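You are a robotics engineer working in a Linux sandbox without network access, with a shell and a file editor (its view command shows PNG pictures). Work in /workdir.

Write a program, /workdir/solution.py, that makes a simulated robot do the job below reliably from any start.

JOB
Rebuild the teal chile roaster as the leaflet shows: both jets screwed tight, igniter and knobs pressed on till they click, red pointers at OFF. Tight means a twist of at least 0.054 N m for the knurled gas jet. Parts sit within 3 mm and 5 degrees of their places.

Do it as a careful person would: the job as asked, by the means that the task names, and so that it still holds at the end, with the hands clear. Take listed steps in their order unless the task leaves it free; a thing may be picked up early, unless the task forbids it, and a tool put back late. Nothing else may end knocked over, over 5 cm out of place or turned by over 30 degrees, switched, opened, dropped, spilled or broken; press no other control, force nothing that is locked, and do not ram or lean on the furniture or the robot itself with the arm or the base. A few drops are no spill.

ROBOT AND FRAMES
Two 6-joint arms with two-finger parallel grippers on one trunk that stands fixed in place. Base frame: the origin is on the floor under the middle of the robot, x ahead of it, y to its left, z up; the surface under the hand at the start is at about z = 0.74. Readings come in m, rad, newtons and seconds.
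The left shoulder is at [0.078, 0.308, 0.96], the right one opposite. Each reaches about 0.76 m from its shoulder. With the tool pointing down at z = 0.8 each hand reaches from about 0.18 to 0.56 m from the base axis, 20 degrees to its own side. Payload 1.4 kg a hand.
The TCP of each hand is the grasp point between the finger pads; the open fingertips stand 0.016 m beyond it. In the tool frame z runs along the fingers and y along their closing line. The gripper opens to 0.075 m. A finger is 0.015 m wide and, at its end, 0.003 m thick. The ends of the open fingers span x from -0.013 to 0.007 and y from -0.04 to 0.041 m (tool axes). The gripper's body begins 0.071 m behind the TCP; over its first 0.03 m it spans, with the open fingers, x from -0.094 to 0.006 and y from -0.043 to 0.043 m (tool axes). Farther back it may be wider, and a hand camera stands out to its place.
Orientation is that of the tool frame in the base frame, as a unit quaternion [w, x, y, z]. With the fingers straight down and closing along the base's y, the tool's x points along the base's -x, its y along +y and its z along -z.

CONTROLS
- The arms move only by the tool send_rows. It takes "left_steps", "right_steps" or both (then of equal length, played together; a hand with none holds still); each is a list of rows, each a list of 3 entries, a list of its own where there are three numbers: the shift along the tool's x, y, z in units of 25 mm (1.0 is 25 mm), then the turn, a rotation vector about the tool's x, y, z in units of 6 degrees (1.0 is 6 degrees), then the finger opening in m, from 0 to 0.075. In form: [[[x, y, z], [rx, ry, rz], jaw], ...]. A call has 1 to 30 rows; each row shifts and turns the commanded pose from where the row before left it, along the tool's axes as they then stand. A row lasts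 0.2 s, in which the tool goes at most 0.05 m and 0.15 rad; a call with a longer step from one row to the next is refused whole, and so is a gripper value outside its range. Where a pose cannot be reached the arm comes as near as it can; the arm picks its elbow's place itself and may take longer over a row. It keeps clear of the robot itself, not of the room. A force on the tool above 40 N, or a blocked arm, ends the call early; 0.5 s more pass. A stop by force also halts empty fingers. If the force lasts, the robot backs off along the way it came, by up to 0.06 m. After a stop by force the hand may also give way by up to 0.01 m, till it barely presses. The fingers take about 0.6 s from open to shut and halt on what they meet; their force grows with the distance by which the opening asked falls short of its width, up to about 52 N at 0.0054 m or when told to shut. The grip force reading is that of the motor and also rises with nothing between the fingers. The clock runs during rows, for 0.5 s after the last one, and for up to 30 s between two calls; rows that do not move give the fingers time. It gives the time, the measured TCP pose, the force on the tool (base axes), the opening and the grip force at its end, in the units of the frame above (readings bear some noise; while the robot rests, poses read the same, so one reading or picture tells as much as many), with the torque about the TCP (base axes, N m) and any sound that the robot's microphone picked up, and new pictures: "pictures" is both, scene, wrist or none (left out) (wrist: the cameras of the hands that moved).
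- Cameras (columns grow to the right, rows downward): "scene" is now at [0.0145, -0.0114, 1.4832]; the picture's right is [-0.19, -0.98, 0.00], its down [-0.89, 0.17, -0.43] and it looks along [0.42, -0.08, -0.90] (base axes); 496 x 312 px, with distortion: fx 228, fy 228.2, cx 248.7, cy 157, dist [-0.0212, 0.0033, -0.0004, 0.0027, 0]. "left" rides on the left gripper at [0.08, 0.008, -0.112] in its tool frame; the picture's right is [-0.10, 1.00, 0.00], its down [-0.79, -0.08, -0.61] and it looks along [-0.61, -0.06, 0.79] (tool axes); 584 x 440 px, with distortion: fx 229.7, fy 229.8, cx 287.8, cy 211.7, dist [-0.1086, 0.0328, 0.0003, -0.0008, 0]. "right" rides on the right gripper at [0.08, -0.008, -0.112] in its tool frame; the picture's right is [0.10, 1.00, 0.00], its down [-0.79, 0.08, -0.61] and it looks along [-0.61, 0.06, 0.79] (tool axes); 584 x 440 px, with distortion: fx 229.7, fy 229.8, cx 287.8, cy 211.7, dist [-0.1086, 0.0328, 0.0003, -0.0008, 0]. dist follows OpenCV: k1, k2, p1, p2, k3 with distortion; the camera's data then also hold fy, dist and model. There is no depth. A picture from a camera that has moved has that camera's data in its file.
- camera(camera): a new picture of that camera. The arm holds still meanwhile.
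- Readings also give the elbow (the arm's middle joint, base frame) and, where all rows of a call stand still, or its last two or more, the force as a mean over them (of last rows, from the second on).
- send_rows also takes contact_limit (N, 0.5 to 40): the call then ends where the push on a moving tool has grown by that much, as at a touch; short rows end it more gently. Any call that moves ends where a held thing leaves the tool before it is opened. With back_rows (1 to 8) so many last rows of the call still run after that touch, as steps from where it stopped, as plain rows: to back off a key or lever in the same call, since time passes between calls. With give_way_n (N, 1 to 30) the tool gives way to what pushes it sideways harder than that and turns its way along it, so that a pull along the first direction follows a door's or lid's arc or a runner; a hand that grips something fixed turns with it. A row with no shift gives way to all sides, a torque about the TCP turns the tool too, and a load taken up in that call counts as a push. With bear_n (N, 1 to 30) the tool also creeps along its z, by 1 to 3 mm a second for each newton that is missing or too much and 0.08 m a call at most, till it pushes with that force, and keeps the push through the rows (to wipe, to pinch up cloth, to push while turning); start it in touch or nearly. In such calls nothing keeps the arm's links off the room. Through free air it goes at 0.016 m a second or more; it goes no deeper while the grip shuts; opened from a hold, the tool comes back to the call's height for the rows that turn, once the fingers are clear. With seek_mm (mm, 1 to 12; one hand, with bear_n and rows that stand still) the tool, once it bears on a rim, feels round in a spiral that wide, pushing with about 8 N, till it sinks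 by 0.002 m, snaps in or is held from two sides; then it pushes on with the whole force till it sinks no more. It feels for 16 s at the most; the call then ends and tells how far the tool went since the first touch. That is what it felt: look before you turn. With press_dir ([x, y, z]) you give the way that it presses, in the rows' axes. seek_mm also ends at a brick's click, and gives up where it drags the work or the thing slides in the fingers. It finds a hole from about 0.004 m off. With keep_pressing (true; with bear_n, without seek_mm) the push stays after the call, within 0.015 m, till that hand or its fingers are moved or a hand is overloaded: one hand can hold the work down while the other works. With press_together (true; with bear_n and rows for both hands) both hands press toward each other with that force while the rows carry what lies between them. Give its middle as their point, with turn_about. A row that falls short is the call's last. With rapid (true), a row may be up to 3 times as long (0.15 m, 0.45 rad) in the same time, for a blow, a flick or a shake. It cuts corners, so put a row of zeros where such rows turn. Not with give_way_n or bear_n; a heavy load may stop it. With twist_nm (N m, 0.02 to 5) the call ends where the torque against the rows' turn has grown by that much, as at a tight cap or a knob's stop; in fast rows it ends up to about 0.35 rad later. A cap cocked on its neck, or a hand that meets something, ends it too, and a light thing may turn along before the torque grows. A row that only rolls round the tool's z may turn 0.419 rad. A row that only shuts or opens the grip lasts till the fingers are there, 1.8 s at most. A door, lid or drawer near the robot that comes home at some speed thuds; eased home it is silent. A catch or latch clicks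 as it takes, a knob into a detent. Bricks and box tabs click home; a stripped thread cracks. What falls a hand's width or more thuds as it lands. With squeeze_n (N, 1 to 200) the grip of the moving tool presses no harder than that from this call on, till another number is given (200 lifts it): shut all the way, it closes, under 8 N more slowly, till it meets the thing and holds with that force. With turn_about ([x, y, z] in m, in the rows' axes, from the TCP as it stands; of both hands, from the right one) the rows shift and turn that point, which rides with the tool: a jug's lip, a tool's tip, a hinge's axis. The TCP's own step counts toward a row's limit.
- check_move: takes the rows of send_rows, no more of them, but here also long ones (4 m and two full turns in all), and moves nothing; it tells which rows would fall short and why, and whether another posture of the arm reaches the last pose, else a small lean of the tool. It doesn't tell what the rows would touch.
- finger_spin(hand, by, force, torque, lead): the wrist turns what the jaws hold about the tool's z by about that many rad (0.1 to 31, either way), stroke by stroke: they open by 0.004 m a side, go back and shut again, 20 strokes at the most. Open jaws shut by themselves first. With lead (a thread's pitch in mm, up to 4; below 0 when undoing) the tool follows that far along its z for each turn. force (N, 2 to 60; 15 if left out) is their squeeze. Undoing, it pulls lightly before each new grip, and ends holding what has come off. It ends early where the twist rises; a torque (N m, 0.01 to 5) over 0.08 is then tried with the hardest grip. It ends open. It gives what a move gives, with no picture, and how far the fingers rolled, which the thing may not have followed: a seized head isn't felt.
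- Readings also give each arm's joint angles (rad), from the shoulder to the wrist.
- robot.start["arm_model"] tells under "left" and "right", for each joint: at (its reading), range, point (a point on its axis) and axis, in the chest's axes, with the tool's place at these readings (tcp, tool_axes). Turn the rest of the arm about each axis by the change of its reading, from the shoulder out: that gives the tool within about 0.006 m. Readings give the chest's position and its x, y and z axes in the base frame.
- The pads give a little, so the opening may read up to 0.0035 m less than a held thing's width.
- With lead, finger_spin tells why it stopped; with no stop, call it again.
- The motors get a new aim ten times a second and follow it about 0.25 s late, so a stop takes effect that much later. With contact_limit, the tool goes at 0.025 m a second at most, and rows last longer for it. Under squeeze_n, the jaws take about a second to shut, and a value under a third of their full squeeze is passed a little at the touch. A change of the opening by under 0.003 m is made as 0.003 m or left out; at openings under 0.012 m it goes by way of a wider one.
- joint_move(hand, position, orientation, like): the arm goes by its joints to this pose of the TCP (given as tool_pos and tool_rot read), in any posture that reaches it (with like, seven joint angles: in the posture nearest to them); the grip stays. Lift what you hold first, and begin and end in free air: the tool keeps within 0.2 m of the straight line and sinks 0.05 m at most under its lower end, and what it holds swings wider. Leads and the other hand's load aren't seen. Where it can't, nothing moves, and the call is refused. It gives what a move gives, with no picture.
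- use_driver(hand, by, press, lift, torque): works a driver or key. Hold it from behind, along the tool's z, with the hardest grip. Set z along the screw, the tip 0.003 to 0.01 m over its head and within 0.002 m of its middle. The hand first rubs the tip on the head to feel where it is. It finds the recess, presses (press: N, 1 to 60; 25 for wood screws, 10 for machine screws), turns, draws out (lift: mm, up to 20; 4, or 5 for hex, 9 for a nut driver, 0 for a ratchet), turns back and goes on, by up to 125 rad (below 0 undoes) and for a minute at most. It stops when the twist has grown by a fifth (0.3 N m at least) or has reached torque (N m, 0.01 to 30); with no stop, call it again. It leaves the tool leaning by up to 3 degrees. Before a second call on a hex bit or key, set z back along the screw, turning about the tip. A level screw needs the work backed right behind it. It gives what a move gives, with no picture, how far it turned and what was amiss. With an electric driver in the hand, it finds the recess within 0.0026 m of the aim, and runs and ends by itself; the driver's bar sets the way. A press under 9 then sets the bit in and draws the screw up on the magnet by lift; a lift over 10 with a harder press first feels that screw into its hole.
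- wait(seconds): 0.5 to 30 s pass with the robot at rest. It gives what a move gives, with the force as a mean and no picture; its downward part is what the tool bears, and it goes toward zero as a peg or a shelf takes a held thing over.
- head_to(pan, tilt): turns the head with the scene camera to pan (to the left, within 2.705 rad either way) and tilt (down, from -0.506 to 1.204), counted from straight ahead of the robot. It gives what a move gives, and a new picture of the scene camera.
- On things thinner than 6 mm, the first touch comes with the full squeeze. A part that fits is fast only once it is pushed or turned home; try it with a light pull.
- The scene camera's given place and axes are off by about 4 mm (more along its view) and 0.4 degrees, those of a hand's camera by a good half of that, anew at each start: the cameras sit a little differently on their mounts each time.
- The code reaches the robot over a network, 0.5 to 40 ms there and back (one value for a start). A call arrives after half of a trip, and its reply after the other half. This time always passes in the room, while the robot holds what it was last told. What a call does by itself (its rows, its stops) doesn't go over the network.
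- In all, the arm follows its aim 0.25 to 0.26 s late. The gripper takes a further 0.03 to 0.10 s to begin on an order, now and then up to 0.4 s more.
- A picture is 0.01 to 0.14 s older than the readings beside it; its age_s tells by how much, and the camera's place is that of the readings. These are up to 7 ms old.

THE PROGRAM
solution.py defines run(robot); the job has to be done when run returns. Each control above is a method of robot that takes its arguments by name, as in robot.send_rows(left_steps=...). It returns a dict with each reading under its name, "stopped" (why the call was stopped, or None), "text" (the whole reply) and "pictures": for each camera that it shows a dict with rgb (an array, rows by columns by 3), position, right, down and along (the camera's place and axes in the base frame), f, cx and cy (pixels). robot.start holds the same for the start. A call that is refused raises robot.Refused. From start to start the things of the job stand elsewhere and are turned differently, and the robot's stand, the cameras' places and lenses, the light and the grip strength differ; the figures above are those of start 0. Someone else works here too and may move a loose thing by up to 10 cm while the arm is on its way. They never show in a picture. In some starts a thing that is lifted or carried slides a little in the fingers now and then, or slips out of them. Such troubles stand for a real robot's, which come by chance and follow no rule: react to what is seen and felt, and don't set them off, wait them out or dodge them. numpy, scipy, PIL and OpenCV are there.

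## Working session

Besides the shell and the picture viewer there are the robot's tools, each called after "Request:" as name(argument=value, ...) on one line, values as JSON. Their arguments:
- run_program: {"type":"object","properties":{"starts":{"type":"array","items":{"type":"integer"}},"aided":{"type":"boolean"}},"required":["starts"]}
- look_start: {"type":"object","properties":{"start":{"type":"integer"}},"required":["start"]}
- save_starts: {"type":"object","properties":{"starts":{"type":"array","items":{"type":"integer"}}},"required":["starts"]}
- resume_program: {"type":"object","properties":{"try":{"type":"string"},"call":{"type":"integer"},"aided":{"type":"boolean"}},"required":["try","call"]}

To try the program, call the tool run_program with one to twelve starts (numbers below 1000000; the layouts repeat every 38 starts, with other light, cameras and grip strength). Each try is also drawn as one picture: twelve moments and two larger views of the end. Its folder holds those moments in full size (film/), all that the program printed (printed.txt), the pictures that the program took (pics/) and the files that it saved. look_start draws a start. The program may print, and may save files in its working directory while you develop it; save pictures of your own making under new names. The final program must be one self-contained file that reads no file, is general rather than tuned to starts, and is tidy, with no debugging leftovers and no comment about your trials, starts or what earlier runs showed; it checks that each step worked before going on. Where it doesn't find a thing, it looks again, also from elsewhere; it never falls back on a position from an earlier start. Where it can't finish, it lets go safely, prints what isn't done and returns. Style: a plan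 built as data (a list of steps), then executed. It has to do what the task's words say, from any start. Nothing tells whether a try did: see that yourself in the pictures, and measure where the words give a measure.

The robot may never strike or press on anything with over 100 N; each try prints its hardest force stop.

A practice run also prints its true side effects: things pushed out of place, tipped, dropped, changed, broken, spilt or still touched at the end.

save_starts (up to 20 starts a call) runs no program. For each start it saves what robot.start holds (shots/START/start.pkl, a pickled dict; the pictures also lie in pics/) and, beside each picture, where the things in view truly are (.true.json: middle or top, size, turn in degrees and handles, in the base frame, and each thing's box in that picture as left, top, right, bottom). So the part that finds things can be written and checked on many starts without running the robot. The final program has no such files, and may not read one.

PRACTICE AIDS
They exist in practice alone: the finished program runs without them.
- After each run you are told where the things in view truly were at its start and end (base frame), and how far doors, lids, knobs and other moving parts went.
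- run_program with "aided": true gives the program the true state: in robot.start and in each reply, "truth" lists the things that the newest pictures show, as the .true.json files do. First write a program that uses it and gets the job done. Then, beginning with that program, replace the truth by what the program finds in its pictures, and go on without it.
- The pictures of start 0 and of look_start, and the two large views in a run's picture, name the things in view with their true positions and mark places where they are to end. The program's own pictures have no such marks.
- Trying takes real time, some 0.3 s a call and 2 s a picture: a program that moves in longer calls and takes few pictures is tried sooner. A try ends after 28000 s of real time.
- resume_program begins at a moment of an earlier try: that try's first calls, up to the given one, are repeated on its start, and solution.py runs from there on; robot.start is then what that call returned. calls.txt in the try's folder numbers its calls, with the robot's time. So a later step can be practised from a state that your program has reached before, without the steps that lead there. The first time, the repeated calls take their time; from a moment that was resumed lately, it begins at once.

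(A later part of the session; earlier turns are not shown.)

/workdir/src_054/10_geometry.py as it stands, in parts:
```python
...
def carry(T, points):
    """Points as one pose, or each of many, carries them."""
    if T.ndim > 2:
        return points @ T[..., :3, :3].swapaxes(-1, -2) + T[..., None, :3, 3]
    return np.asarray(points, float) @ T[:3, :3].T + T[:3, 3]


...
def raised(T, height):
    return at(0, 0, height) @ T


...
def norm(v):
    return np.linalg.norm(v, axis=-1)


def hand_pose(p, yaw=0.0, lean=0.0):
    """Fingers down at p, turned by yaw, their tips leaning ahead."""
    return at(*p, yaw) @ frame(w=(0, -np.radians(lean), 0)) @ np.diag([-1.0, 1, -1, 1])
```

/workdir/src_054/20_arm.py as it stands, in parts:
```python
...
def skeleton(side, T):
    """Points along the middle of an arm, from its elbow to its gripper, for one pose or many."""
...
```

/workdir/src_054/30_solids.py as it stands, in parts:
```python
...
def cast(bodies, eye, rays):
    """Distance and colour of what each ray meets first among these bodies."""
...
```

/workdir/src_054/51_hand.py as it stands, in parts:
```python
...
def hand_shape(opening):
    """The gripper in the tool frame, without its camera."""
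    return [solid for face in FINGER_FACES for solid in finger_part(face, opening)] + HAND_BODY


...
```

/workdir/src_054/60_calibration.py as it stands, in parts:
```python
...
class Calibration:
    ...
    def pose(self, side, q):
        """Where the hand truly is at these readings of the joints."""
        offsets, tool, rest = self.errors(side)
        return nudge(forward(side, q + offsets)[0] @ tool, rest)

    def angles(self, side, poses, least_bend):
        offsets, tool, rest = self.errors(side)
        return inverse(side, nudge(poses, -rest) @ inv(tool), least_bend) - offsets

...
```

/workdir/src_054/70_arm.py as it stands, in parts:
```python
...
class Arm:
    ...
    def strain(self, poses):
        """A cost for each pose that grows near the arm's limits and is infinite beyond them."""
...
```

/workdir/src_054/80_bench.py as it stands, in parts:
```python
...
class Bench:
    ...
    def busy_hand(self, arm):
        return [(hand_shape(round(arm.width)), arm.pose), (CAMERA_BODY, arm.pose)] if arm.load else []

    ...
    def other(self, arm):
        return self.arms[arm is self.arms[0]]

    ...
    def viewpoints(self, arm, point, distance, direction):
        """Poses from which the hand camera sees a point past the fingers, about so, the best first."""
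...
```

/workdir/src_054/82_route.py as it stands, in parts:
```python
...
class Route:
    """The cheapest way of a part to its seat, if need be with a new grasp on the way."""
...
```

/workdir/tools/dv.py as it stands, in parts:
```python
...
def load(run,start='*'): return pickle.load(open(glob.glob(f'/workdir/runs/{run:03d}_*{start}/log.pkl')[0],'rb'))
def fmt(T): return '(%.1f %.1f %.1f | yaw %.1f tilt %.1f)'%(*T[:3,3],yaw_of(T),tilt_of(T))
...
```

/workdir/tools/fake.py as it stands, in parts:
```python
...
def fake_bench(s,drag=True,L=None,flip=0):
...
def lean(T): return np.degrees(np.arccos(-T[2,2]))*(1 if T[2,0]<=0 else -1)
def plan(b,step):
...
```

```bash
cd /workdir; cat src/51_hand.py src/60_calibration.py; sed -n 1,90p src/10_geometry.py; cat tools/fake.py
```

```text
# ------------------------------------------------------------- the gripper

FINGER_FACES = ([(6.5, 16), (-3, 15.5), (-12, 7), (-18, 0), (-34, -20), (6.5, -20)],    # x, z
                [(6.5, -20), (-34, -20), (-60, -40), (-100, -57), (-100, -66), (7, -66)])
HAND_BODY = [box(FINGER, (-100, 7), (-45, 45), (-101, -66)),
             box(FINGER, (-76, -12), (-32, 32), (-200, -101))]
CAMERA_BODY = [box(FINGER, (62, 93), (-26, 26), (-138, -100))]
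HAND_CORNERS = np.array([(x, sign * y, z) for sign in (1, -1) for x, y, z in (
    (5, 22, 16), (-12, 25, 7), (-34, 31, -20), (6, 31, -20), (-60, 36, -40), (-100, 45, -57),
    (7, 45, -66), (-100, 45, -101), (93, 26, -100), (93, 26, -138))])
PADS = at(1.5, 0, 12.5)    # where the fingertips hold small things


def finger_part(face, opening):
    corners = np.array([(x, opening / 2 + y, z) for x, z in face
                        for y in (0, np.interp(-z, (-16, 20, 66), (2.5, 11, 24)))])
    return [Hull(FINGER, corners * (1, sign, 1)) for sign in (1, -1)]


@cache
def hand_shape(opening):
    """The gripper in the tool frame, without its camera."""
    return [solid for face in FINGER_FACES for solid in finger_part(face, opening)] + HAND_BODY


@cache
def hand_points(opening):
    """Points on the two fingertips, and on the rest of the hand."""
    shape = hand_shape(opening)
    return points_on(shape[:2], 5), np.vstack([points_on(shape[2:4], 8), points_on(shape[4:] + CAMERA_BODY, 16)])


def drawn_back(T, height):
    """A hand's pose, or each of many, raised in the plane of its finger pads."""
    way = (0, 0, 1) - T[..., 2:3, 1] * T[..., :3, 1]
    out = T.copy()
    out[..., :3, 3] += height * way / np.maximum(way[..., 2:], 0.3)
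    return out


def pivoted(held, angle, axis=(0, 1, 0)):
    """The pose of a part in the tool frame, after it has turned between the pads."""
    return PADS @ frame(w=np.radians(angle) * np.array(axis)) @ inv(PADS) @ held


def pinch(point, yaw, lean=0.0):
    """The hand pose whose fingertips straddle an upright line and just reach down to a point."""
    rise = 3.5 * np.cos(np.radians(lean)) + 5 * abs(np.sin(np.radians(lean)))
    return hand_pose(np.add(point, (0, 0, rise)), yaw, lean) @ inv(PADS)


class Fingers:
    """The outline of both fingers as their own camera sees it."""

    RIM = np.array([(-34, 0, -25), (-25.1, 0, -12), (-17.8, 0, 0), (-11.6, 0, 7), (-7.2, 0, 12),
                    (-2.9, 0, 15), (4.2, 0.9, 16), (6.2, 2.2, 16), (5, 3.7, 14), (5, 4.8, 8),
                    (5, 6.2, 0), (5, 8.6, -12), (5, 12.2, -20), (5, 16.3, -30), (5, 20.6, -40)])

    swell = 0.001

    def __init__(self, opening):
        rims = [(self.RIM + (0, opening / 2, 0)) * (1, sign, 1) for sign in (1, -1)]
        self.edges = np.vstack([segment(a, b, 2.5) for rim in rims for a, b in zip(rim, rim[1:])])

    def measure(self, shot, pose, reach):
        edges = carry_edges(pose, self.edges)
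        pixels, normals = edge_normals(shot, edges)
        profile = edge_profiles(shot, np.exp(-shot.bands[..., BLACK] / 2), pixels, normals, reach)
        response = 2 * abs(profile[:, 5:-1] - profile[:, 1:-5]) / profile.mean(1, keepdims=True)
        return edges[:, :3], pixels, normals, *best_peaks(response, reach)


# ------------------------------------------------------------- calibration

LANDMARKS = (ROASTER, BOARD, STAND)


class Calibration:
    """A Kalman filter over the errors of both arms' readings and the landmarks' places.

    An arm's errors are joint offsets, a shift of its base, a shift and a turn of
    its tool, and a local rest that fades as the arm moves on."""

    LOCAL = np.r_[0.9, 0.9, 0.9, np.radians([0.4, 0.4, 0.2])]
    ARM = np.r_[np.radians([0.5, 0.5, 0.7, 3.5, 2.2, 2.8]), 4, 4, 5, 2, 2, 4, [0.007] * 3, LOCAL]
    STATES = dict(zip(("left", "right", *LANDMARKS), np.split(np.arange(51), (21, 42, 45, 48))))

    def __init__(self):
        self.state, self.covariance, self.last_q = np.zeros(51), np.zeros((51, 51)), {}
        for side in SHOULDER:
            # In the usual working posture, the base's shift makes up for the offsets.
            factors = np.eye(21)
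            factors[6:9, :6] = -forward(side, np.array([0, -0.9, 1.2, 1.27, 0, 0]))[1][:3]
            factors *= self.ARM
            self.covariance[np.ix_(*[self.STATES[side]] * 2)] = factors @ factors.T

    def place(self, landmark):
        x, y, yaw = self.state[self.STATES[landmark]]
        return at(x, y, landmark.level, np.degrees(yaw))

    def put(self, landmark, pose, shift, turn):
        """Start again from this pose of a landmark, good to so many mm and degrees."""
        states = self.STATES[landmark]
        self.state[states] = *pose[:2, 3], np.radians(yaw_of(pose))
        self.covariance[states, :] = self.covariance[:, states] = 0
        self.doubt(landmark, shift, turn)

    def doubt(self, landmark, shift, turn):
        states = self.STATES[landmark]
        self.covariance[states, states] += np.array([shift, shift, np.radians(turn)]) ** 2

    def errors(self, side):
        offsets, shift, tool, local = np.split(self.state[self.STATES[side]], (6, 9, 15))
        return offsets, frame(tool[:3], tool[3:]), local + np.r_[shift, 0, 0, 0]

    def pose(self, side, q):
        """Where the hand truly is at these readings of the joints."""
        offsets, tool, rest = self.errors(side)
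        return nudge(forward(side, q + offsets)[0] @ tool, rest)

    def angles(self, side, poses, least_bend):
        offsets, tool, rest = self.errors(side)
        return inverse(side, nudge(poses, -rest) @ inv(tool), least_bend) - offsets

    def moved_to(self, side, q):
        """Let the local error fade. A nearly straight arm's readings count for little."""
        keep = np.exp(-norm(q - self.last_q.get(side, q + 9)) / 0.5)
        local = self.STATES[side][-6:]
        self.state[local] *= keep
        self.covariance[local, :] *= keep
        self.covariance[:, local] *= keep
        size = self.LOCAL * (1 + np.array([8, 8, 8, 2, 2, 2]) * ramp(q[2], 0.85, 0.25) ** 2)
        self.covariance[local, local] += (1 - keep ** 2) * size ** 2
        self.last_q[side] = q

    def sensitivity(self, side, q, point, landmark=None):
        """How the twist by which a thing at this point seems off depends on the state."""
        T, J = forward(side, q + self.errors(side)[0])
        lever = np.eye(6)
        lever[:3, 3:] = np.cross(np.eye(3), point - T[:3, 3]).T
        H = np.zeros((6, 51))
        H[:, self.STATES[side]] = -lever @ np.hstack(
            [J, np.eye(6, 3), np.kron(np.eye(2), T[:3, :3]), np.eye(6)])
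        if landmark:
            H[[0, 1, 5], self.STATES[landmark]] = 1
        return H

    def spread(self, H):
        return H @ self.covariance @ H.T + spread(0.3, 0.3, 0.1, 0.1)

    def update(self, H, seen, information):
        """Take in the twist by which a landmark seemed off its expected pose."""
        noise = inv(information + 1e-3 * inv(self.spread(H))) + spread(0.1, 0.1, 0.03, 0.03)
        gain = self.covariance @ H.T @ inv(H @ self.covariance @ H.T + noise)
        self.state += gain @ seen
        self.covariance -= gain @ H @ self.covariance
        self.covariance = (self.covariance + self.covariance.T) / 2


import itertools
from contextlib import suppress
from dataclasses import dataclass
from functools import cache, cached_property

import cv2
import numpy as np
from scipy.linalg import block_diag
from scipy.spatial import ConvexHull
from scipy.spatial.transform import Rotation


class Trouble(Exception):
    """A step did not work out."""


class Unseen(Trouble):
    """A thing is out of view."""


class Blocked(Trouble):
    """An arm does not get where it is sent."""


# ---------------------------------------------------------------- geometry
# Lengths are in mm, poses are 4 x 4 matrices, and a twist is a shift and a
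# rotation vector in base axes, taken about the pose's own origin.

def frame(p=(0, 0, 0), w=(0, 0, 0)):
    T = np.eye(4)
    T[:3, :3] = cv2.Rodrigues(np.array(w, float))[0]
    T[:3, 3] = p
    return T


def at(x, y, z, yaw=0.0):
    return frame((x, y, z), (0, 0, np.radians(yaw)))


def inv(T):
    return np.linalg.inv(T)


def carry(T, points):
    """Points as one pose, or each of many, carries them."""
    if T.ndim > 2:
        return points @ T[..., :3, :3].swapaxes(-1, -2) + T[..., None, :3, 3]
    return np.asarray(points, float) @ T[:3, :3].T + T[:3, 3]


def twist(A, B):
    """The twist that takes pose B to pose A."""
    turn = Rotation.from_matrix(A[:3, :3] @ B[:3, :3].T).as_rotvec()
    return np.r_[A[:3, 3] - B[:3, 3], turn]


def nudge(T, d):
    out = frame(w=d[3:]) @ T
    out[..., :3, 3] = T[..., :3, 3] + d[:3]
    return out


def raised(T, height):
    return at(0, 0, height) @ T


def yaw_of(T):
    return np.degrees(np.arctan2(T[1, 0] - T[0, 1], T[0, 0] + T[1, 1]))


def tilt_of(T):
    return np.degrees(np.arccos(np.clip(abs(T[..., 2, 2]), 0, 1)))


def wrap(angle, period=360.0):
    return (angle + period / 2) % period - period / 2


def norm(v):
    return np.linalg.norm(v, axis=-1)


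def hand_pose(p, yaw=0.0, lean=0.0):
    """Fingers down at p, turned by yaw, their tips leaning ahead."""
    return at(*p, yaw) @ frame(w=(0, -np.radians(lean), 0)) @ np.diag([-1.0, 1, -1, 1])


import sys; sys.path.insert(0,'/workdir/tools')
from dv import *
core.note=lambda *a:None
START=pickle.load(open('/workdir/shots/0/start.pkl','rb'))
def fake_bench(s,drag=True,L=None,flip=0):
    b=Bench(Fake(START)); L=L or layout(s); c=b.calibration; rng=np.random.default_rng(s)
    R=true_roaster(L)
    if drag: R[0,3]=352 if abs(yaw_of(R))<90 else 327
    c.put(ROASTER,R,1,1)
    sup=sorted([part_pose(t) for t in L if t['name']=='pan support'],key=lambda T:T[1,3])
    S=sup[0]@at(0,109,-6); S=at(*S[:2,3],740,wrap(yaw_of(S),180)); c.put(STAND,S,1,1); c.put(BOARD,at(S[0,3]+112,S[1,3]+590,740),1,1)
    for t in L:
        if t['name'] in KINDNAMES:
            T=part_pose(t); k=kind_of(t)
            if k is IGNITER and t['tilt']>45: T=at(*(1000*np.array(t['centre'][:2])),740,t['yaw']+180*flip)@at(3,0,0)@k.rests[1]
            if k is KNOB: T=T@at(0,0,0,rng.choice([0,180]))
            if k is not SUPPORT: b.loose.append(Part(k,T))
    b.loose+=[Part(SUPPORT,h) for h in b.homes(SUPPORT)]
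    for k in(JET,IGNITER):
        for h in b.homes(k):
            if b.missing(k) and all(norm((p.pose-h)[:3,3])>10 for p in b.loose): b.loose.append(Part(k,h))
    return b
def lean(T): return np.degrees(np.arccos(-T[2,2]))*(1 if T[2,0]<=0 else -1)
def plan(b,step):
    txt=''
    for n in range(5):
        r=min((Route(b,p,step) for p in b.loose if p.kind is step.kind),key=lambda r:r.cost)
        if r.cost>HOPELESS: txt+=' FAIL%.0f'%r.cost; break
        a=r.arm; W=r.part.pose@r.grasp; a.hold=r.grip; a.held=inv(r.grasp); a.load=r.part; b.loose.remove(r.part)
        d=Route(b,r.part,step); a.load=None; b.loose.append(r.part); V=d.station@r.grasp
        txt+=('%.0f'%r.cost if n==0 else '+')+a.side[0].upper()+'%s%.0f/%.1f>%.0f'%('abc'[step.kind.grips.index(r.grip)],lean(W),a.angles(W)[2],lean(V))
        r.part.pose=d.station
        if d.final: break
    b.loose.remove(r.part); b.fitted.append(step); return txt
if __name__=='__main__':
    for s in map(int,sys.argv[1:]):
        b=fake_bench(s); t0=time.time()
        print(s,' '.join(plan(b,step) for step in PLAN),'t%.0f'%(time.time()-t0),flush=True)
```

```bash
cd /workdir/tools; cat ../src/30_solids.py | sed -n 95,182p; cat ../src/52_models.py; cat > t_ign.py <<'E'
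from fake import *
def ready(s):
    b=fake_bench(s)
    for st in PLAN[:2]: plan(b,st)
    step=PLAN[2]
    for n in range(4):
        r=min((Route(b,p,step) for p in b.loose if p.kind is step.kind),key=lambda r:r.cost)
        if r.cost>HOPELESS: return None
        a=r.arm; a.hold=r.grip; a.held=inv(r.grasp); a.load=r.part; b.loose.remove(r.part)
        d=Route(b,r.part,step)
        if d.final: break
        a.load=None; b.loose.append(r.part); r.part.pose=d.station
    hand=raised(d.station,20)@inv(a.held); a.q=a.angles(hand); a.command=a.q; a.width=10.6
    o=b.other(a); o.q=o.angles(hand_pose((250,450*o.sign,960),40*o.sign,10)); o.width=75
    return b,a,o
if __name__=='__main__':
  for s in map(int,sys.argv[1:]):
    x=ready(s)
    if not x: print(s,'none'); continue
    b,a,o=x; load=a.pose@a.held
    print(s,a.side,fmt(a.pose),'lean %.0f'%lean(a.pose),'tool z',a.pose[:3,2].round(2),'roaster',fmt(b.roaster),'pads at',(inv(a.held)@PADS)[:3,3].round(1))
    for d in [(-0.9,0.2*a.sign,-0.8),(-0.7,0.5*a.sign,-0.7),(0,0.9*a.sign,-0.7),(0.5,0.7*a.sign,-0.7),(0.8,0.4*a.sign,-0.7)]:
        V=b.viewpoints(o,load[:3,3],170,np.array(d))
        for P in V[:2]:
            eye=(P@o.mount)[:3,3]; v=load[:3,3]-eye
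            pts=carry(load,IGNITER.surface); rays=pts-eye
            dep,col=cast(b.busy_hand(a)+[(hand_shape(75),P)],eye,rays/norm(rays)[:,None])
            gap=norm(skeleton(o.side,P)[:,None]-skeleton(a.side,a.pose)).min()
            print('    ',d,'dist %.0f'%norm(v),(v/norm(v)).round(2),'vis %.2f'%(dep>norm(rays)-1).mean(),'gap %.0f'%gap,'strain %.0f'%o.strain(P))
E
python t_ign.py 6 25 13 17 31
```

```text
        points = np.vstack([self.corners, *lines])
        _, kept = np.unique((points / step).round(), axis=0, return_index=True)
        return np.vstack([self.corners, points[kept]])

    def core(self):
        middle = self.corners.mean(0)
        points = self.points(np.ptp(self.corners, axis=0).max() / 4) - middle
        return np.vstack([middle + 0.4 * points[::2], middle + 0.85 * points])

    def footprint(self, pose):
        return [shadow(carry(pose, self.corners))]

    def edges(self, eye, step):
        return np.vstack([segment(a, b, step) for a, b in self.creases])

    def entry(self, eye, rays):
        rate = rays @ self.planes[:, :3].T + 1e-12
        t = -(self.planes[:, :3] @ eye + self.planes[:, 3]) / rate
        enter = np.where(rate < 0, t, -np.inf).max(1)
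        leave = np.where(rate > 0, t, np.inf).min(1)
        return np.where((enter < leave) & (enter > 0), enter, np.inf)


def box(colour, xs, ys, zs, pose=np.eye(4)):
    return Hull(colour, carry(pose, list(itertools.product(xs, ys, zs))))


def cone(colour, *rims):
    """A solid between circles around the z axis, each given by its radius and height."""
    return Hull(colour, np.vstack([circle((0, 0, z), r, r / 2)[:, :3] for r, z in rims]))


ALONG_X = frame(w=(0, np.pi / 2, 0))    # the pose of a tube that lies along x


def points_on(shape, step):
    return np.vstack([solid.points(step) for solid in shape])


def cast(bodies, eye, rays):
    """Distance and colour of what each ray meets first among these bodies."""
    depth, colour = np.full(len(rays), np.inf), np.full(len(rays), NOTHING)
    for shape, pose in bodies:
        origin, local = carry(inv(pose), eye), rays @ pose[:3, :3]
        for solid in shape:
            t = solid.entry(origin, local)
            colour[t < depth] = solid.colour
            depth = np.minimum(depth, t)
    return depth, colour


def paint(image, outlines, value, corner, step=1.0):
    """Fill a footprint in an image whose rows run along x and columns along y."""
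    cells = [((points[:, :2] - corner) / step * 16)[:, ::-1].round().astype(np.int32)
             for points in outlines]
    return cv2.fillPoly(image, cells, value, shift=4)


TABLE = 740.0


class Relief:
    """The height of everything known, on a grid of one mm."""

    CORNER, SIZE = np.array([0, -800]), np.array([1000, 1600])

    def __init__(self, bodies):
        self.maps = {0: np.full(self.SIZE, TABLE, np.float32)}
        layers = [(carry(pose, solid.points(30))[:, 2].max(), solid.footprint(pose))
                  for shape, pose in bodies for solid in shape]
        for top, outlines in sorted(layers, key=lambda layer: layer[0]):
            paint(self.maps[0], outlines, max(TABLE, top), self.CORNER)

    def height(self, points, margin=0):
        """The greatest height within a margin around each point."""
        if margin not in self.maps:
            kernel = cv2.getStructuringElement(cv2.MORPH_ELLIPSE if margin < 10 else cv2.MORPH_RECT,
                                               (2 * margin + 1,) * 2)
            self.maps[margin] = cv2.dilate(self.maps[0], kernel)
        cells = np.clip(points[..., :2] - self.CORNER + 0.5, 0, self.SIZE - 1).astype(int)
        return self.maps[margin][cells[..., 0], cells[..., 1]]

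    def clearance(self, poses, points, margin):
        """By how much the points stay above everything, at one pose or at each of many."""
        points = carry(poses, points)
        return (points[..., 2] - self.height(points, margin)).min(-1)


# ------------------------------------------------- finding things in pictures

def halo(solid, attitude=np.eye(4)):
    """Points around a solid, where its colour should have ended."""
    points = carry(attitude, solid.points(5))
    low, size = points.min(0), np.ptp(points, axis=0)
    rim = outline(shadow(points) * (1, 1, 0), size.max() / 6)
    margin = 3 + 0.3 * size[2] + 0.05 * size[:2].min()
    return rim[:, :3] + margin * np.cross(rim[:, 3:], (0, 0, 1)) + (0, 0, low[2] + size[2] / 2)


class Model:
    """A shape to look for. Its first solid is the one that tells most."""

    swell = 0.5    # pixels

    def __init__(self, name, shape):
        self.name, self.shape = name, shape
        self.cores = {}
        for colour in dict.fromkeys(solid.colour for solid in shape):
            points = np.vstack([solid.core() for solid in shape if solid.colour == colour])
            self.cores[colour] = np.random.default_rng(0).permutation(points)[:60]

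    def measure(self, shot, pose, reach):
        """Points on the outline, and how far and how clearly the picture shows it beside them."""
        eye, own, others = carry(inv(pose), shot.eye), [(self.shape, pose)], shot.others(self.shape)
        step = 2.5 * norm(eye) / shot.focal[0]
        edges = carry_edges(pose, np.vstack([solid.edges(eye, step) for solid in self.shape]))
        edges = edges[shot.sees(edges[:, :3], self.shape, pose, slack=0.2)]
        if len(edges) < 6:
            raise Unseen(f"the {self.name} is out of view")
        pixels, normals = edge_normals(shot, edges)
        left, right = (cast(own, shot.eye, shot.rays(pixels + k * normals))[1] for k in (1, -1))
        outward, inside = normals * np.where(left < right, -1, 1)[:, None], np.minimum(left, right)
        behind = cast(own + others, shot.eye, shot.rays(pixels + 2 * outward))[1]
        keep = (left != right) & ~((inside == BLACK) & np.isin(behind, (BLACK, FINGER)))
        if keep.sum() < 6:
            raise Unseen(f"the {self.name} is hidden")
        edges, pixels, outward, inside, behind = (a[keep] for a in (edges, pixels, outward, inside, behind))
        profile = edge_profiles(shot, shot.bands, pixels, outward, reach)
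        rise = profile[:, 5:-1] - profile[:, 1:-5]
        response = np.where(behind < inside, 1, -1)[:, None] * rise[np.arange(len(edges)), :,
                                                                     np.minimum(inside, behind)]
        return edges[:, :3], pixels, outward, *best_peaks(response + 0.3 * abs(rise[..., BLACK]), reach)

    def likeness(self, shot, attitude, places=np.zeros((1, 3))):
        """How well the colours in a picture suit this attitude at each of many places."""
        def share(colour, points):
            like, seen = shot.likeness_at(colour, places[:, None] + points)
            return like.sum(1) / np.maximum(seen.sum(1), 0.6 * len(points))

        first, *others = (share(colour, carry(attitude, points))
                          for colour, points in self.cores.items())
        return first + 0.3 * sum(others) - share(self.shape[0].colour, halo(self.shape[0], attitude))

    def guesses(self, shot, attitudes, places, count):
        """The likeliest poses among these attitudes at these places."""
        colour, poses, scores = self.shape[0].colour, [], []
        for attitude in attitudes:
            probes = places[:, None] + carry(attitude, self.cores[colour][:8])
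            likely = places[shot.likeness_at(colour, probes)[0].mean(1) > 0.25]
            if len(likely):
                scores.append(self.likeness(shot, attitude, likely))
                poses.append(attitude + np.pad(likely[..., None], ((0, 0), (0, 1), (3, 0))))
        if not poses:
            return []
        scores, poses = np.concatenate(scores), np.concatenate(poses)
        apart = 4 + 0.15 * np.ptp(self.cores[colour], axis=0).max()
        return [poses[k] for k in best_apart(poses[:, :3, 3], scores, apart, count) if scores[k] > 0.4]


class Landmark(Model):
    """A wooden thing that lies on the table and helps to calibrate the arms."""

    level = TABLE

    def candidates(self, shot, guess, reach, step, turns, count):
        places = grid(guess[:2, 3], reach, step).reshape(-1, 3) + (0, 0, TABLE)
        return self.guesses(shot, [at(0, 0, 0, yaw_of(guess) + a) for a in turns], places, count)


BOARD_TOP = 6.0
BOARD = Landmark("board", [box(WOOD, (-150, 150), (-137.5, 137.5), (0, BOARD_TOP))])
STAND = Landmark("stand", [box(WOOD, (-42.5, 42.5), (-135, 135), (0, 22))])
# Other people's things lie to the left of the board: low ones first, then tall ones.
KEEP_OUT = [box(WOOD, (-190, 250), (141, 400), (0, 45)), box(WOOD, (-190, 250), (177, 400), (0, 195))]


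6 right (278.4 -4.2 852.0 | yaw -143.1 tilt 0.0) lean 0 tool z [ 0.  0. -1.] roaster (352.0 -6.8 800.0 | yaw -2.0 tilt 0.0) pads at [ 0.   0.  17.5]
     (-0.9, np.float64(-0.2), -0.8) dist 289 [ 0.1 -0.9 -0.5] vis 0.40 gap 179 strain 0
     (-0.9, np.float64(-0.2), -0.8) dist 289 [ 0.4 -0.8 -0.5] vis 0.60 gap 196 strain 0
     (-0.7, np.float64(-0.5), -0.7) dist 289 [ 0.1 -0.9 -0.5] vis 0.40 gap 179 strain 0
     (-0.7, np.float64(-0.5), -0.7) dist 289 [-0.1 -0.8 -0.5] vis 0.35 gap 187 strain 4
     (0, np.float64(-0.9), -0.7) dist 289 [ 0.4 -0.8 -0.5] vis 0.60 gap 196 strain 0
     (0, np.float64(-0.9), -0.7) dist 289 [ 0.1 -0.9 -0.5] vis 0.40 gap 179 strain 0
     (0.5, np.float64(-0.7), -0.7) dist 289 [ 0.4 -0.8 -0.5] vis 0.60 gap 196 strain 0
     (0.5, np.float64(-0.7), -0.7) dist 289 [ 0.7 -0.6 -0.4] vis 0.85 gap 206 strain 0
     (0.8, np.float64(-0.4), -0.7) dist 289 [ 0.7 -0.6 -0.4] vis 0.85 gap 206 strain 0
     (0.8, np.float64(-0.4), -0.7) dist 289 [ 0.9 -0.1 -0.3] vis 0.92 gap 201 strain 0
25 right (277.3 80.8 848.5 | yaw 92.0 tilt 60.0) lean 60 tool z [-0.   0.9 -0.5] roaster (352.0 94.8 800.0 | yaw 2.0 tilt 0.0) pads at [-0.9 -0.9 19. ]
     (-0.9, np.float64(-0.2), -0.8) dist 289 [-0.1 -0.9 -0.5] vis 0.96 gap 197 strain 0
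     (-0.9, np.float64(-0.2), -0.8) dist 259 [ 0.2 -0.8 -0.6] vis 0.96 gap 201 strain 0
     (-0.7, np.float64(-0.5), -0.7) dist 289 [-0.1 -0.9 -0.5] vis 0.96 gap 197 strain 0
     (-0.7, np.float64(-0.5), -0.7) dist 259 [ 0.2 -0.8 -0.6] vis 0.96 gap 201 strain 0
     (0, np.float64(-0.9), -0.7) dist 259 [ 0.2 -0.8 -0.6] vis 0.96 gap 201 strain 0
     (0, np.float64(-0.9), -0.7) dist 289 [ 0.2 -0.8 -0.6] vis 0.96 gap 202 strain 0
     (0.5, np.float64(-0.7), -0.7) dist 259 [ 0.5 -0.6 -0.6] vis 0.94 gap 203 strain 0
     (0.5, np.float64(-0.7), -0.7) dist 289 [ 0.5 -0.6 -0.6] vis 0.94 gap 219 strain 0
     (0.8, np.float64(-0.4), -0.7) dist 259 [ 0.5 -0.6 -0.6] vis 0.94 gap 203 strain 0
     (0.8, np.float64(-0.4), -0.7) dist 289 [ 0.5 -0.5 -0.7] vis 0.94 gap 211 strain 0
13 right (277.3 -17.2 854.5 | yaw 92.0 tilt 60.0) lean 60 tool z [-0.   0.9 -0.5] roaster (352.0 -3.2 800.0 | yaw 2.0 tilt 0.0) pads at [-1.2  0.  25. ]
     (-0.9, np.float64(-0.2), -0.8) dist 289 [-0.3 -0.7 -0.6] vis 0.96 gap 191 strain 0
     (-0.9, np.float64(-0.2), -0.8) dist 289 [-0.2 -0.9 -0.4] vis 0.96 gap 202 strain 0
     (-0.7, np.float64(-0.5), -0.7) dist 289 [-0.3 -0.7 -0.6] vis 0.96 gap 191 strain 0
     (-0.7, np.float64(-0.5), -0.7) dist 289 [-0.2 -0.9 -0.4] vis 0.96 gap 202 strain 0
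     (0, np.float64(-0.9), -0.7) dist 259 [ 0.1 -0.8 -0.6] vis 0.96 gap 197 strain 0
     (0, np.float64(-0.9), -0.7) dist 289 [ 0.1 -0.8 -0.6] vis 0.96 gap 213 strain 0
     (0.5, np.float64(-0.7), -0.7) dist 259 [ 0.4 -0.7 -0.6] vis 0.96 gap 202 strain 0
     (0.5, np.float64(-0.7), -0.7) dist 289 [ 0.4 -0.7 -0.6] vis 0.96 gap 217 strain 0
     (0.8, np.float64(-0.4), -0.7) dist 289 [ 0.8 -0.3 -0.6] vis 0.77 gap 192 strain 0
     (0.8, np.float64(-0.4), -0.7) dist 289 [ 0.6 -0.3 -0.7] vis 0.81 gap 199 strain 3
17 right (276.9 38.7 854.5 | yaw 90.0 tilt 60.0) lean 60 tool z [ 0.   0.9 -0.5] roaster (352.0 50.0 800.0 | yaw 0.0 tilt 0.0) pads at [-1.2  0.  25. ]
     (-0.9, np.float64(-0.2), -0.8) dist 289 [-0.1 -0.9 -0.4] vis 0.96 gap 203 strain 0
     (-0.9, np.float64(-0.2), -0.8) dist 259 [ 0.1 -0.8 -0.6] vis 0.96 gap 199 strain 0
     (-0.7, np.float64(-0.5), -0.7) dist 289 [-0.1 -0.9 -0.4] vis 0.96 gap 203 strain 0
     (-0.7, np.float64(-0.5), -0.7) dist 259 [ 0.1 -0.8 -0.6] vis 0.96 gap 199 strain 0
     (0, np.float64(-0.9), -0.7) dist 259 [ 0.1 -0.8 -0.6] vis 0.96 gap 199 strain 0
     (0, np.float64(-0.9), -0.7) dist 289 [ 0.1 -0.8 -0.6] vis 0.96 gap 199 strain 0
     (0.5, np.float64(-0.7), -0.7) dist 259 [ 0.5 -0.7 -0.6] vis 0.96 gap 202 strain 0
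     (0.5, np.float64(-0.7), -0.7) dist 289 [ 0.5 -0.6 -0.6] vis 0.94 gap 217 strain 0
     (0.8, np.float64(-0.4), -0.7) dist 259 [ 0.5 -0.7 -0.6] vis 0.96 gap 202 strain 0
     (0.8, np.float64(-0.4), -0.7) dist 289 [ 0.4 -0.5 -0.7] vis 0.94 gap 201 strain 0
31 right (276.9 -11.3 848.5 | yaw 90.0 tilt 60.0) lean 60 tool z [ 0.   0.9 -0.5] roaster (352.0 0.0 800.0 | yaw 0.0 tilt 0.0) pads at [-0.9 -0.9 19. ]
     (-0.9, np.float64(-0.2), -0.8) dist 289 [-0.3 -0.7 -0.6] vis 0.98 gap 194 strain 0
     (-0.9, np.float64(-0.2), -0.8) dist 289 [-0.2 -0.9 -0.4] vis 0.96 gap 205 strain 0
     (-0.7, np.float64(-0.5), -0.7) dist 289 [-0.3 -0.7 -0.6] vis 0.98 gap 194 strain 0
     (-0.7, np.float64(-0.5), -0.7) dist 289 [-0.2 -0.9 -0.4] vis 0.96 gap 205 strain 0
     (0, np.float64(-0.9), -0.7) dist 259 [ 0.1 -0.8 -0.6] vis 0.96 gap 199 strain 0
     (0, np.float64(-0.9), -0.7) dist 289 [ 0.  -0.8 -0.6] vis 0.96 gap 200 strain 0
     (0.5, np.float64(-0.7), -0.7) dist 259 [ 0.4 -0.7 -0.6] vis 0.96 gap 203 strain 0
     (0.5, np.float64(-0.7), -0.7) dist 289 [ 0.4 -0.7 -0.6] vis 0.94 gap 219 strain 0
     (0.8, np.float64(-0.4), -0.7) dist 289 [ 0.8 -0.3 -0.6] vis 0.79 gap 192 strain 0
     (0.8, np.float64(-0.4), -0.7) dist 289 [ 0.5 -0.6 -0.6] vis 0.94 gap 201 strain 0
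```

```bash
cd /workdir; python tools/lg.py 54 20 1 430 575 | cut -c1-200; python tools/lg.py 52 27 1 440 560 | cut -c1-200 | head -40; python tools/lg.py 49 27 1 430 475 | cut -c1-200 | head -30
```

```text
##### 054_start20
#430 lowered (0.8 1.1 -0.2 | 0.4 -0.1 -0.2) -0.18 w31.3 bend 1.79
#433 route 23.73 right (282.1 -198.9 745.8 | yaw -44.7 tilt 90.0) (308.6 -199.0 757.1 | yaw -1.7 tilt 30.0)
#436 again igniter s0.88 n51 | err [-9.4 -6.7 3.2] tilt 90
#441 gripped 10.40 10.60 (1.5 -0.1 1.9 | 0.2 -0.2 -0.0)
#445 sight roaster s0.27 n353 (1.9 0.3 -0.1 | -0.5 -0.0 0.0) 3.37 | err (-3.8 -2.7 0.0 | 0.0 0.0 -0.7)
#445 load igniter s0.44 n43 (0.5 -0.2 0.4 | 0.1 -0.5 -0.1) | err [-2.7 -5.1 1.3] rel [ 0.7 -3.8 1.3] true [-99.6 5.5 21. ] tilt 15
#447 sight roaster s0.31 n350 (1.4 0.7 0.1 | 0.3 0.2 0.1) 2.41 | err (-3.8 -2.7 0.0 | 0.0 0.0 -0.7)
#447 TROUBLE the roaster is not where it was
#455 sight roaster s0.25 n352 (1.0 1.6 0.2 | 0.2 0.5 0.4) 5.75 | err (-3.6 -2.7 0.0 | 0.0 0.0 -0.7)
#455 load igniter s0.64 n43 (-0.1 -0.0 0.2 | -0.1 -0.6 0.2) | err [-4. -4.1 1.4] rel [-0.6 -2.6 1.4] true [-102.6 5.9 18. ] tilt 16
#457 sight roaster s0.33 n347 (1.1 1.0 0.3 | 0.3 0.2 0.0) 2.11 | err (-3.6 -2.7 0.0 | 0.0 0.0 -0.7)
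#461 poised (-0.1 0.2 11.5 | 0.2 -0.1 -0.0) [0. 0.] w10.4 bend 2.02
#464 lowered (1.6 2.8 6.2 | 0.5 -0.6 0.1) 6.21 w10.4 bend 2.03
#469 poised (0.6 1.7 12.7 | 0.1 0.1 -0.0) [-0.3 1.8] w10.4 bend 2.01
#472 lowered (0.6 3.0 6.1 | 0.6 -0.4 0.2) 6.07 w10.4 bend 2.03
#477 poised (-0.2 -1.9 11.2 | -0.1 0.2 -0.2) [ 0.3 -1.8] w10.4 bend 2.02
#483 lowered (2.5 -0.5 1.3 | 0.1 -0.7 -0.2) 1.26 w10.4 bend 2.03
#489 inspect igniter s0.47 n38 | err [-34.4 38.8 9.8] rel [-25.9 44. 9.8] true [-52.6 -38.5 -10. ] tilt 90
#492 inspect igniter s0.25 n43 | err [-35.9 39.7 13.2] rel [-27.4 45.3 13.2] true [-52.6 -38.5 -10. ] tilt 90
#492 confirm [-2.2 4.7 -2.2] 5.18 -0.32
#495 inspect igniter s0.31 n45 | err [-27.2 30.6 14.2] rel [-19.8 35.2 14.2] true [-52.6 -38.5 -10. ] tilt 90
#498 inspect igniter s0.54 n42 | err [-30.4 37.8 12.3] rel [-22.3 42.9 12.3] true [-52.6 -38.5 -10. ] tilt 90
#498 confirm [-0.7 4.1 -0.9] 4.61 -0.27
#498 verdict False False [ 22.5 -38.5 -12. ] 90
#498 TROUBLE the igniter does not sit right
#510 study igniter (287.5 66.5 814.7 | yaw -134.5 tilt 90.0) 0.51 | err [-31.7 37. 8.7] rel [-23.9 42.1 8.7] true [-52.6 -38.5 -10. ] tilt 90
#510 route 0.69 left (277.0 55.7 801.1 | yaw 51.0 tilt 4.6) (276.0 58.2 831.0 | yaw -121.7 tilt 4.6)
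#513 again igniter s0.73 n40 | err [-37.7 30.4 12.3] rel [-30.6 36.2 12.3] true [-52.6 -38.5 -10. ] tilt 90
#517 gripped 0.60 10.60 (0.4 -1.0 -0.3 | 0.1 -0.0 0.1)
#517 TROUBLE the fingers did not close on the part
#529 study igniter (257.0 34.6 814.6 | yaw 46.2 tilt 90.0) 0.50 | err [-39.9 28.2 8.6] rel [-33.2 34. 8.6] true [-52.6 -38.5 -10. ] tilt 90
#529 route 1.21 left (272.6 49.5 802.4 | yaw 51.0 tilt 8.1) (268.4 46.5 832.0 | yaw 141.3 tilt 8.1)
#532 again igniter s0.57 n40 | err [-32. 40.4 12.3] rel [-24.1 45.2 12.3] true [-52.6 -38.5 -10. ] tilt 90
#532 TROUBLE the igniter is not where it was
#534 route 0.00 left (275.9 56.9 802.0 | yaw 50.7 tilt 0.0) (276.5 58.3 832.0 | yaw 0.0 tilt 0.0)
#537 again igniter s0.72 n40 | err [-35. 28.5 12.2] rel [-28.4 33.8 12.2] true [-52.6 -38.5 -10. ] tilt 90
#537 TROUBLE the igniter is not where it was
#539 route 0.00 left (274.0 47.9 802.0 | yaw 50.8 tilt 0.0) (272.6 47.3 832.0 | yaw -90.0 tilt 0.0)
#543 again igniter s0.59 n39 | err [-30.1 25.4 10.7] rel [-24. 30. 10.7] true [-52.6 -38.5 -10. ] tilt 90
#549 gripped 0.00 10.60 (-0.1 0.3 -0.5 | -0.1 0.1 0.0)
#549 TROUBLE the fingers did not close on the part
#555 missing small flame ring truly [592. 230. 753.] -90.0 0
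#555 missing igniter truly [308. 18. 806.] 98.0 90
#555 missing gas jet truly [369. 90. 808.] -23.0 0
#555 again gas jet s0.66 n53 | err [-1.3 -1.9 -0.3] rel [ 0.5 0.6 -0.3] true [ 2.4 32.3 -1. ] tilt 88
#558 missing small flame ring truly [592. 230. 753.] -90.0 0
#558 missing igniter truly [308. 18. 806.] 98.0 90
#568 study igniter (206.9 50.7 804.9 | yaw -75.2 tilt 90.0) 0.37 | err [-97. 17.3 -1.1] rel [-91.8 29.5 -1.1] true [-52.6 -38.5 -10. ] tilt 90
#568 route 43.09 left (182.3 55.2 799.0 | yaw 0.1 tilt 0.0) (184.8 55.2 829.2 | yaw 0.1 tilt 5.0)
#570 TROUBLE GIVEN UP Overtime()
#572 ===== stand_back real 1501 cpu 173
#573 ===== seat_part set the burner body over the jets real 1504 cpu 173
#573 route 44.67 left (711.0 262.9 746.0 | yaw 1.3 tilt 0.0) (703.2 269.2 798.1 | yaw -38.7 tilt 60.0)
##### 052_start27
#441 again igniter s0.40 n58 | err [-4. -8.9 0. ] tilt 90
#446 gripped 10.90 10.60 (0.5 0.4 -0.3 | -0.1 -0.1 -0.0)
#450 sight roaster s0.23 n343 (1.8 1.7 -0.7 | 0.4 0.4 0.0) 5.20 | err (-3.8 1.0 0.0 | 0.0 0.0 -0.4)
#450 load igniter s0.03 n42 (-1.4 -0.0 -0.4 | 0.0 -0.0 -0.0) | err [-3.1 0.5 -4.5] rel [ 0.7 -1.1 -4.5] true [-97.8 2.7 30. ] tilt 179
#452 sight roaster s0.23 n335 (2.5 1.3 -0.6 | 0.3 0.3 -0.1) 6.01 | err (-3.8 1.0 0.0 | 0.0 0.0 -0.4)
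#452 TROUBLE the roaster is not where it was
#460 sight roaster s0.23 n342 (1.6 1.7 -1.5 | -0.3 0.4 -0.0) 4.35 | err (-3.6 0.9 0.0 | 0.0 0.0 -0.4)
#460 load igniter s0.04 n44 (-0.1 -0.0 -0.0 | 0.0 -0.0 -0.0) | err [-3.1 0.7 -7.5] rel [ 0.5 -0.8 -7.5] true [-97.7 1.7 31. ] tilt 179
#462 sight roaster s0.25 n338 (2.5 1.5 -0.6 | 0.5 0.5 0.0) 8.45 | err (-3.6 0.9 0.0 | 0.0 0.0 -0.4)
#465 poised (0.2 0.0 12.6 | 0.1 -0.0 0.1) [0. 0.] w10.9 bend 2.17
#469 lowered (-0.3 0.2 -0.6 | -0.2 0.1 0.1) -0.57 w10.9 bend 2.18
#475 inspect igniter s0.36 n39 | err [-14.1 17.5 6.9] rel [-10.9 16.1 6.9] true [-67.4 -17.8 -6. ] tilt 61
#478 inspect igniter s0.30 n45 | err [-13.8 19.2 6.2] rel [-10.8 17.8 6.2] true [-67.4 -17.8 -6. ] tilt 61
#481 inspect igniter s0.44 n47 | err [-8.8 14. 9.3] rel [-5.7 12.6 9.3] true [-67.4 -17.8 -6. ] tilt 61
#484 inspect igniter s0.50 n44 | err [-9.5 13.8 10. ] rel [-6.4 12.5 10. ] true [-67.4 -17.8 -6. ] tilt 61
#484 confirm [ 1.7 -4.2 2. ] 3.98 0.14
#484 verdict False False [ 7.7 -17.8 -8. ] 61
#484 TROUBLE the igniter does not sit right
#486 route 0.60 left (276.9 40.8 804.0 | yaw 88.8 tilt 4.0) (274.8 38.2 833.9 | yaw -71.6 tilt 4.0)
#490 again igniter s0.58 n45 | err [-1.2 19.4 10.9] rel [ 1.6 18.2 10.9] true [-67.4 -17.8 -6. ] tilt 61
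#496 gripped 0.00 10.60 (-1.4 0.8 -1.5 | -0.1 0.5 -0.1)
#496 TROUBLE the fingers did not close on the part
#512 study igniter (228.7 -16.2 805.0 | yaw 116.1 tilt 90.0) 1.83 | err [-4.3 1.2 -1. ] rel [-1.2 -0.6 -1. ] true [-126.9 -47.8 -10. ] tilt 90
#512 route 48.74 left (228.7 -16.2 805.0 | yaw 116.1 tilt 90.0) (224.9 -0.7 816.7 | yaw -142.5 tilt 0.0)
#516 again igniter s0.70 n65 | err [-4.5 1.8 -1. ] rel [-1.4 -0.3 -1. ] true [-126.9 -47.8 -10. ] tilt 90
#520 gripped 4.80 31.50 (-0.6 3.0 0.6 | 0.8 -0.1 -0.3)
#520 TROUBLE the fingers did not close on the part
#537 study igniter (229.4 10.6 805.0 | yaw -168.0 tilt 90.0) 1.75 | err [-3.3 1.3 -1.1] rel [-0.6 -1. -1.1] true [-136. -39. -10.] tilt 90
#537 route 65.42 left (229.4 10.6 805.0 | yaw -168.0 tilt 90.0) (214.8 4.0 816.6 | yaw 80.3 tilt 0.0)
#540 again igniter s0.71 n65 | err [-3.2 1. -1. ] rel [-0.6 -1.3 -1. ] true [-136. -39. -10.] tilt 90
#544 gripped 5.90 31.50 (-9.8 1.8 2.1 | 0.4 2.1 -0.0)
#544 TROUBLE the fingers did not close on the part
#559 study igniter (204.6 4.2 805.1 | yaw 117.4 tilt 90.0) 1.31 | err [-3.8 0.5 -0.9] rel [-1.8 -2.2 -0.9] true [-152.2 -27.3 -10. ] tilt 90
#559 route 70.24 left (204.6 4.2 805.1 | yaw 117.4 tilt 90.0) (202.3 21.1 816.7 | yaw 26.9 tilt 10.0)
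##### 049_start27
#432 lowered (-2.5 0.4 -1.0 | -0.2 0.1 -0.2) -1.03 w29.0 bend 1.92
#438 inspect burner body s0.80 n191 | err [-0.8 2.9 -0.2] rel [-0.1 1.5 -0.2] true [-0.7 0.4 0.5] tilt 0 dyaw -0.2
#441 inspect burner body s0.76 n196 | err [-1.1 1.6 -1.3] rel [-0.4 0.2 -1.3] true [-0.7 0.4 0.5] tilt 0 dyaw -1.1
#441 confirm [-1. 0.5 -0.8] 0.17 -0.60
#441 verdict True True [-0.7 0.4 0.5] 0
#441 ===== seat_part set on the large flame ring real 873 cpu 42
#441 route 15.00 left (649.7 421.0 746.0 | yaw -0.2 tilt 0.0) (630.9 377.8 767.9 | yaw -15.2 tilt 40.0)
#444 again large flame ring s0.95 n183 | err [ 1.8 3.3 -0.1] tilt 0
#451 gripped 18.90 19.20 (-0.9 0.9 -0.3 | 0.3 0.1 0.2)
#455 load large flame ring s0.93 n307 (-0.1 -0.8 1.5 | 1.2 -1.4 -0.6) | err [-1.6 1.6 1.1] rel [-0.9 0.1 1.1] true [ 2.5 -8.6 48. ] tilt 3
#459 poised (0.1 -0.5 10.7 | -0.1 -0.2 -0.2) [0. 0.] w18.7 bend 1.83
#463 lowered (-1.3 1.3 -0.7 | -0.2 0.3 -0.1) -0.71 w18.7 bend 1.85
#469 inspect large flame ring s0.90 n215 | err [-0.9 2. 0.7] rel [-0.3 0.3 0.7] true [ 0.3 0.4 24. ] tilt 0
#472 inspect large flame ring s0.87 n187 | err [-1. 1.2 -0.3] rel [-0.3 -0.4 -0.3] true [ 0.3 0.4 24. ] tilt 0
#472 confirm [ 0. -0. -0.3] 0.34 -0.19
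#472 verdict True True [0.3 0.4 0. ] 0
#472 ===== seat_part set on the large flame cover real 953 cpu 43
#472 route 0.00 left (499.3 419.5 746.0 | yaw 0.0 tilt 0.0) (454.3 418.0 765.0 | yaw 0.0 tilt 0.0)
#475 again large flame cover s0.72 n334 | err [1.2 3.6 0.3] tilt 0
```

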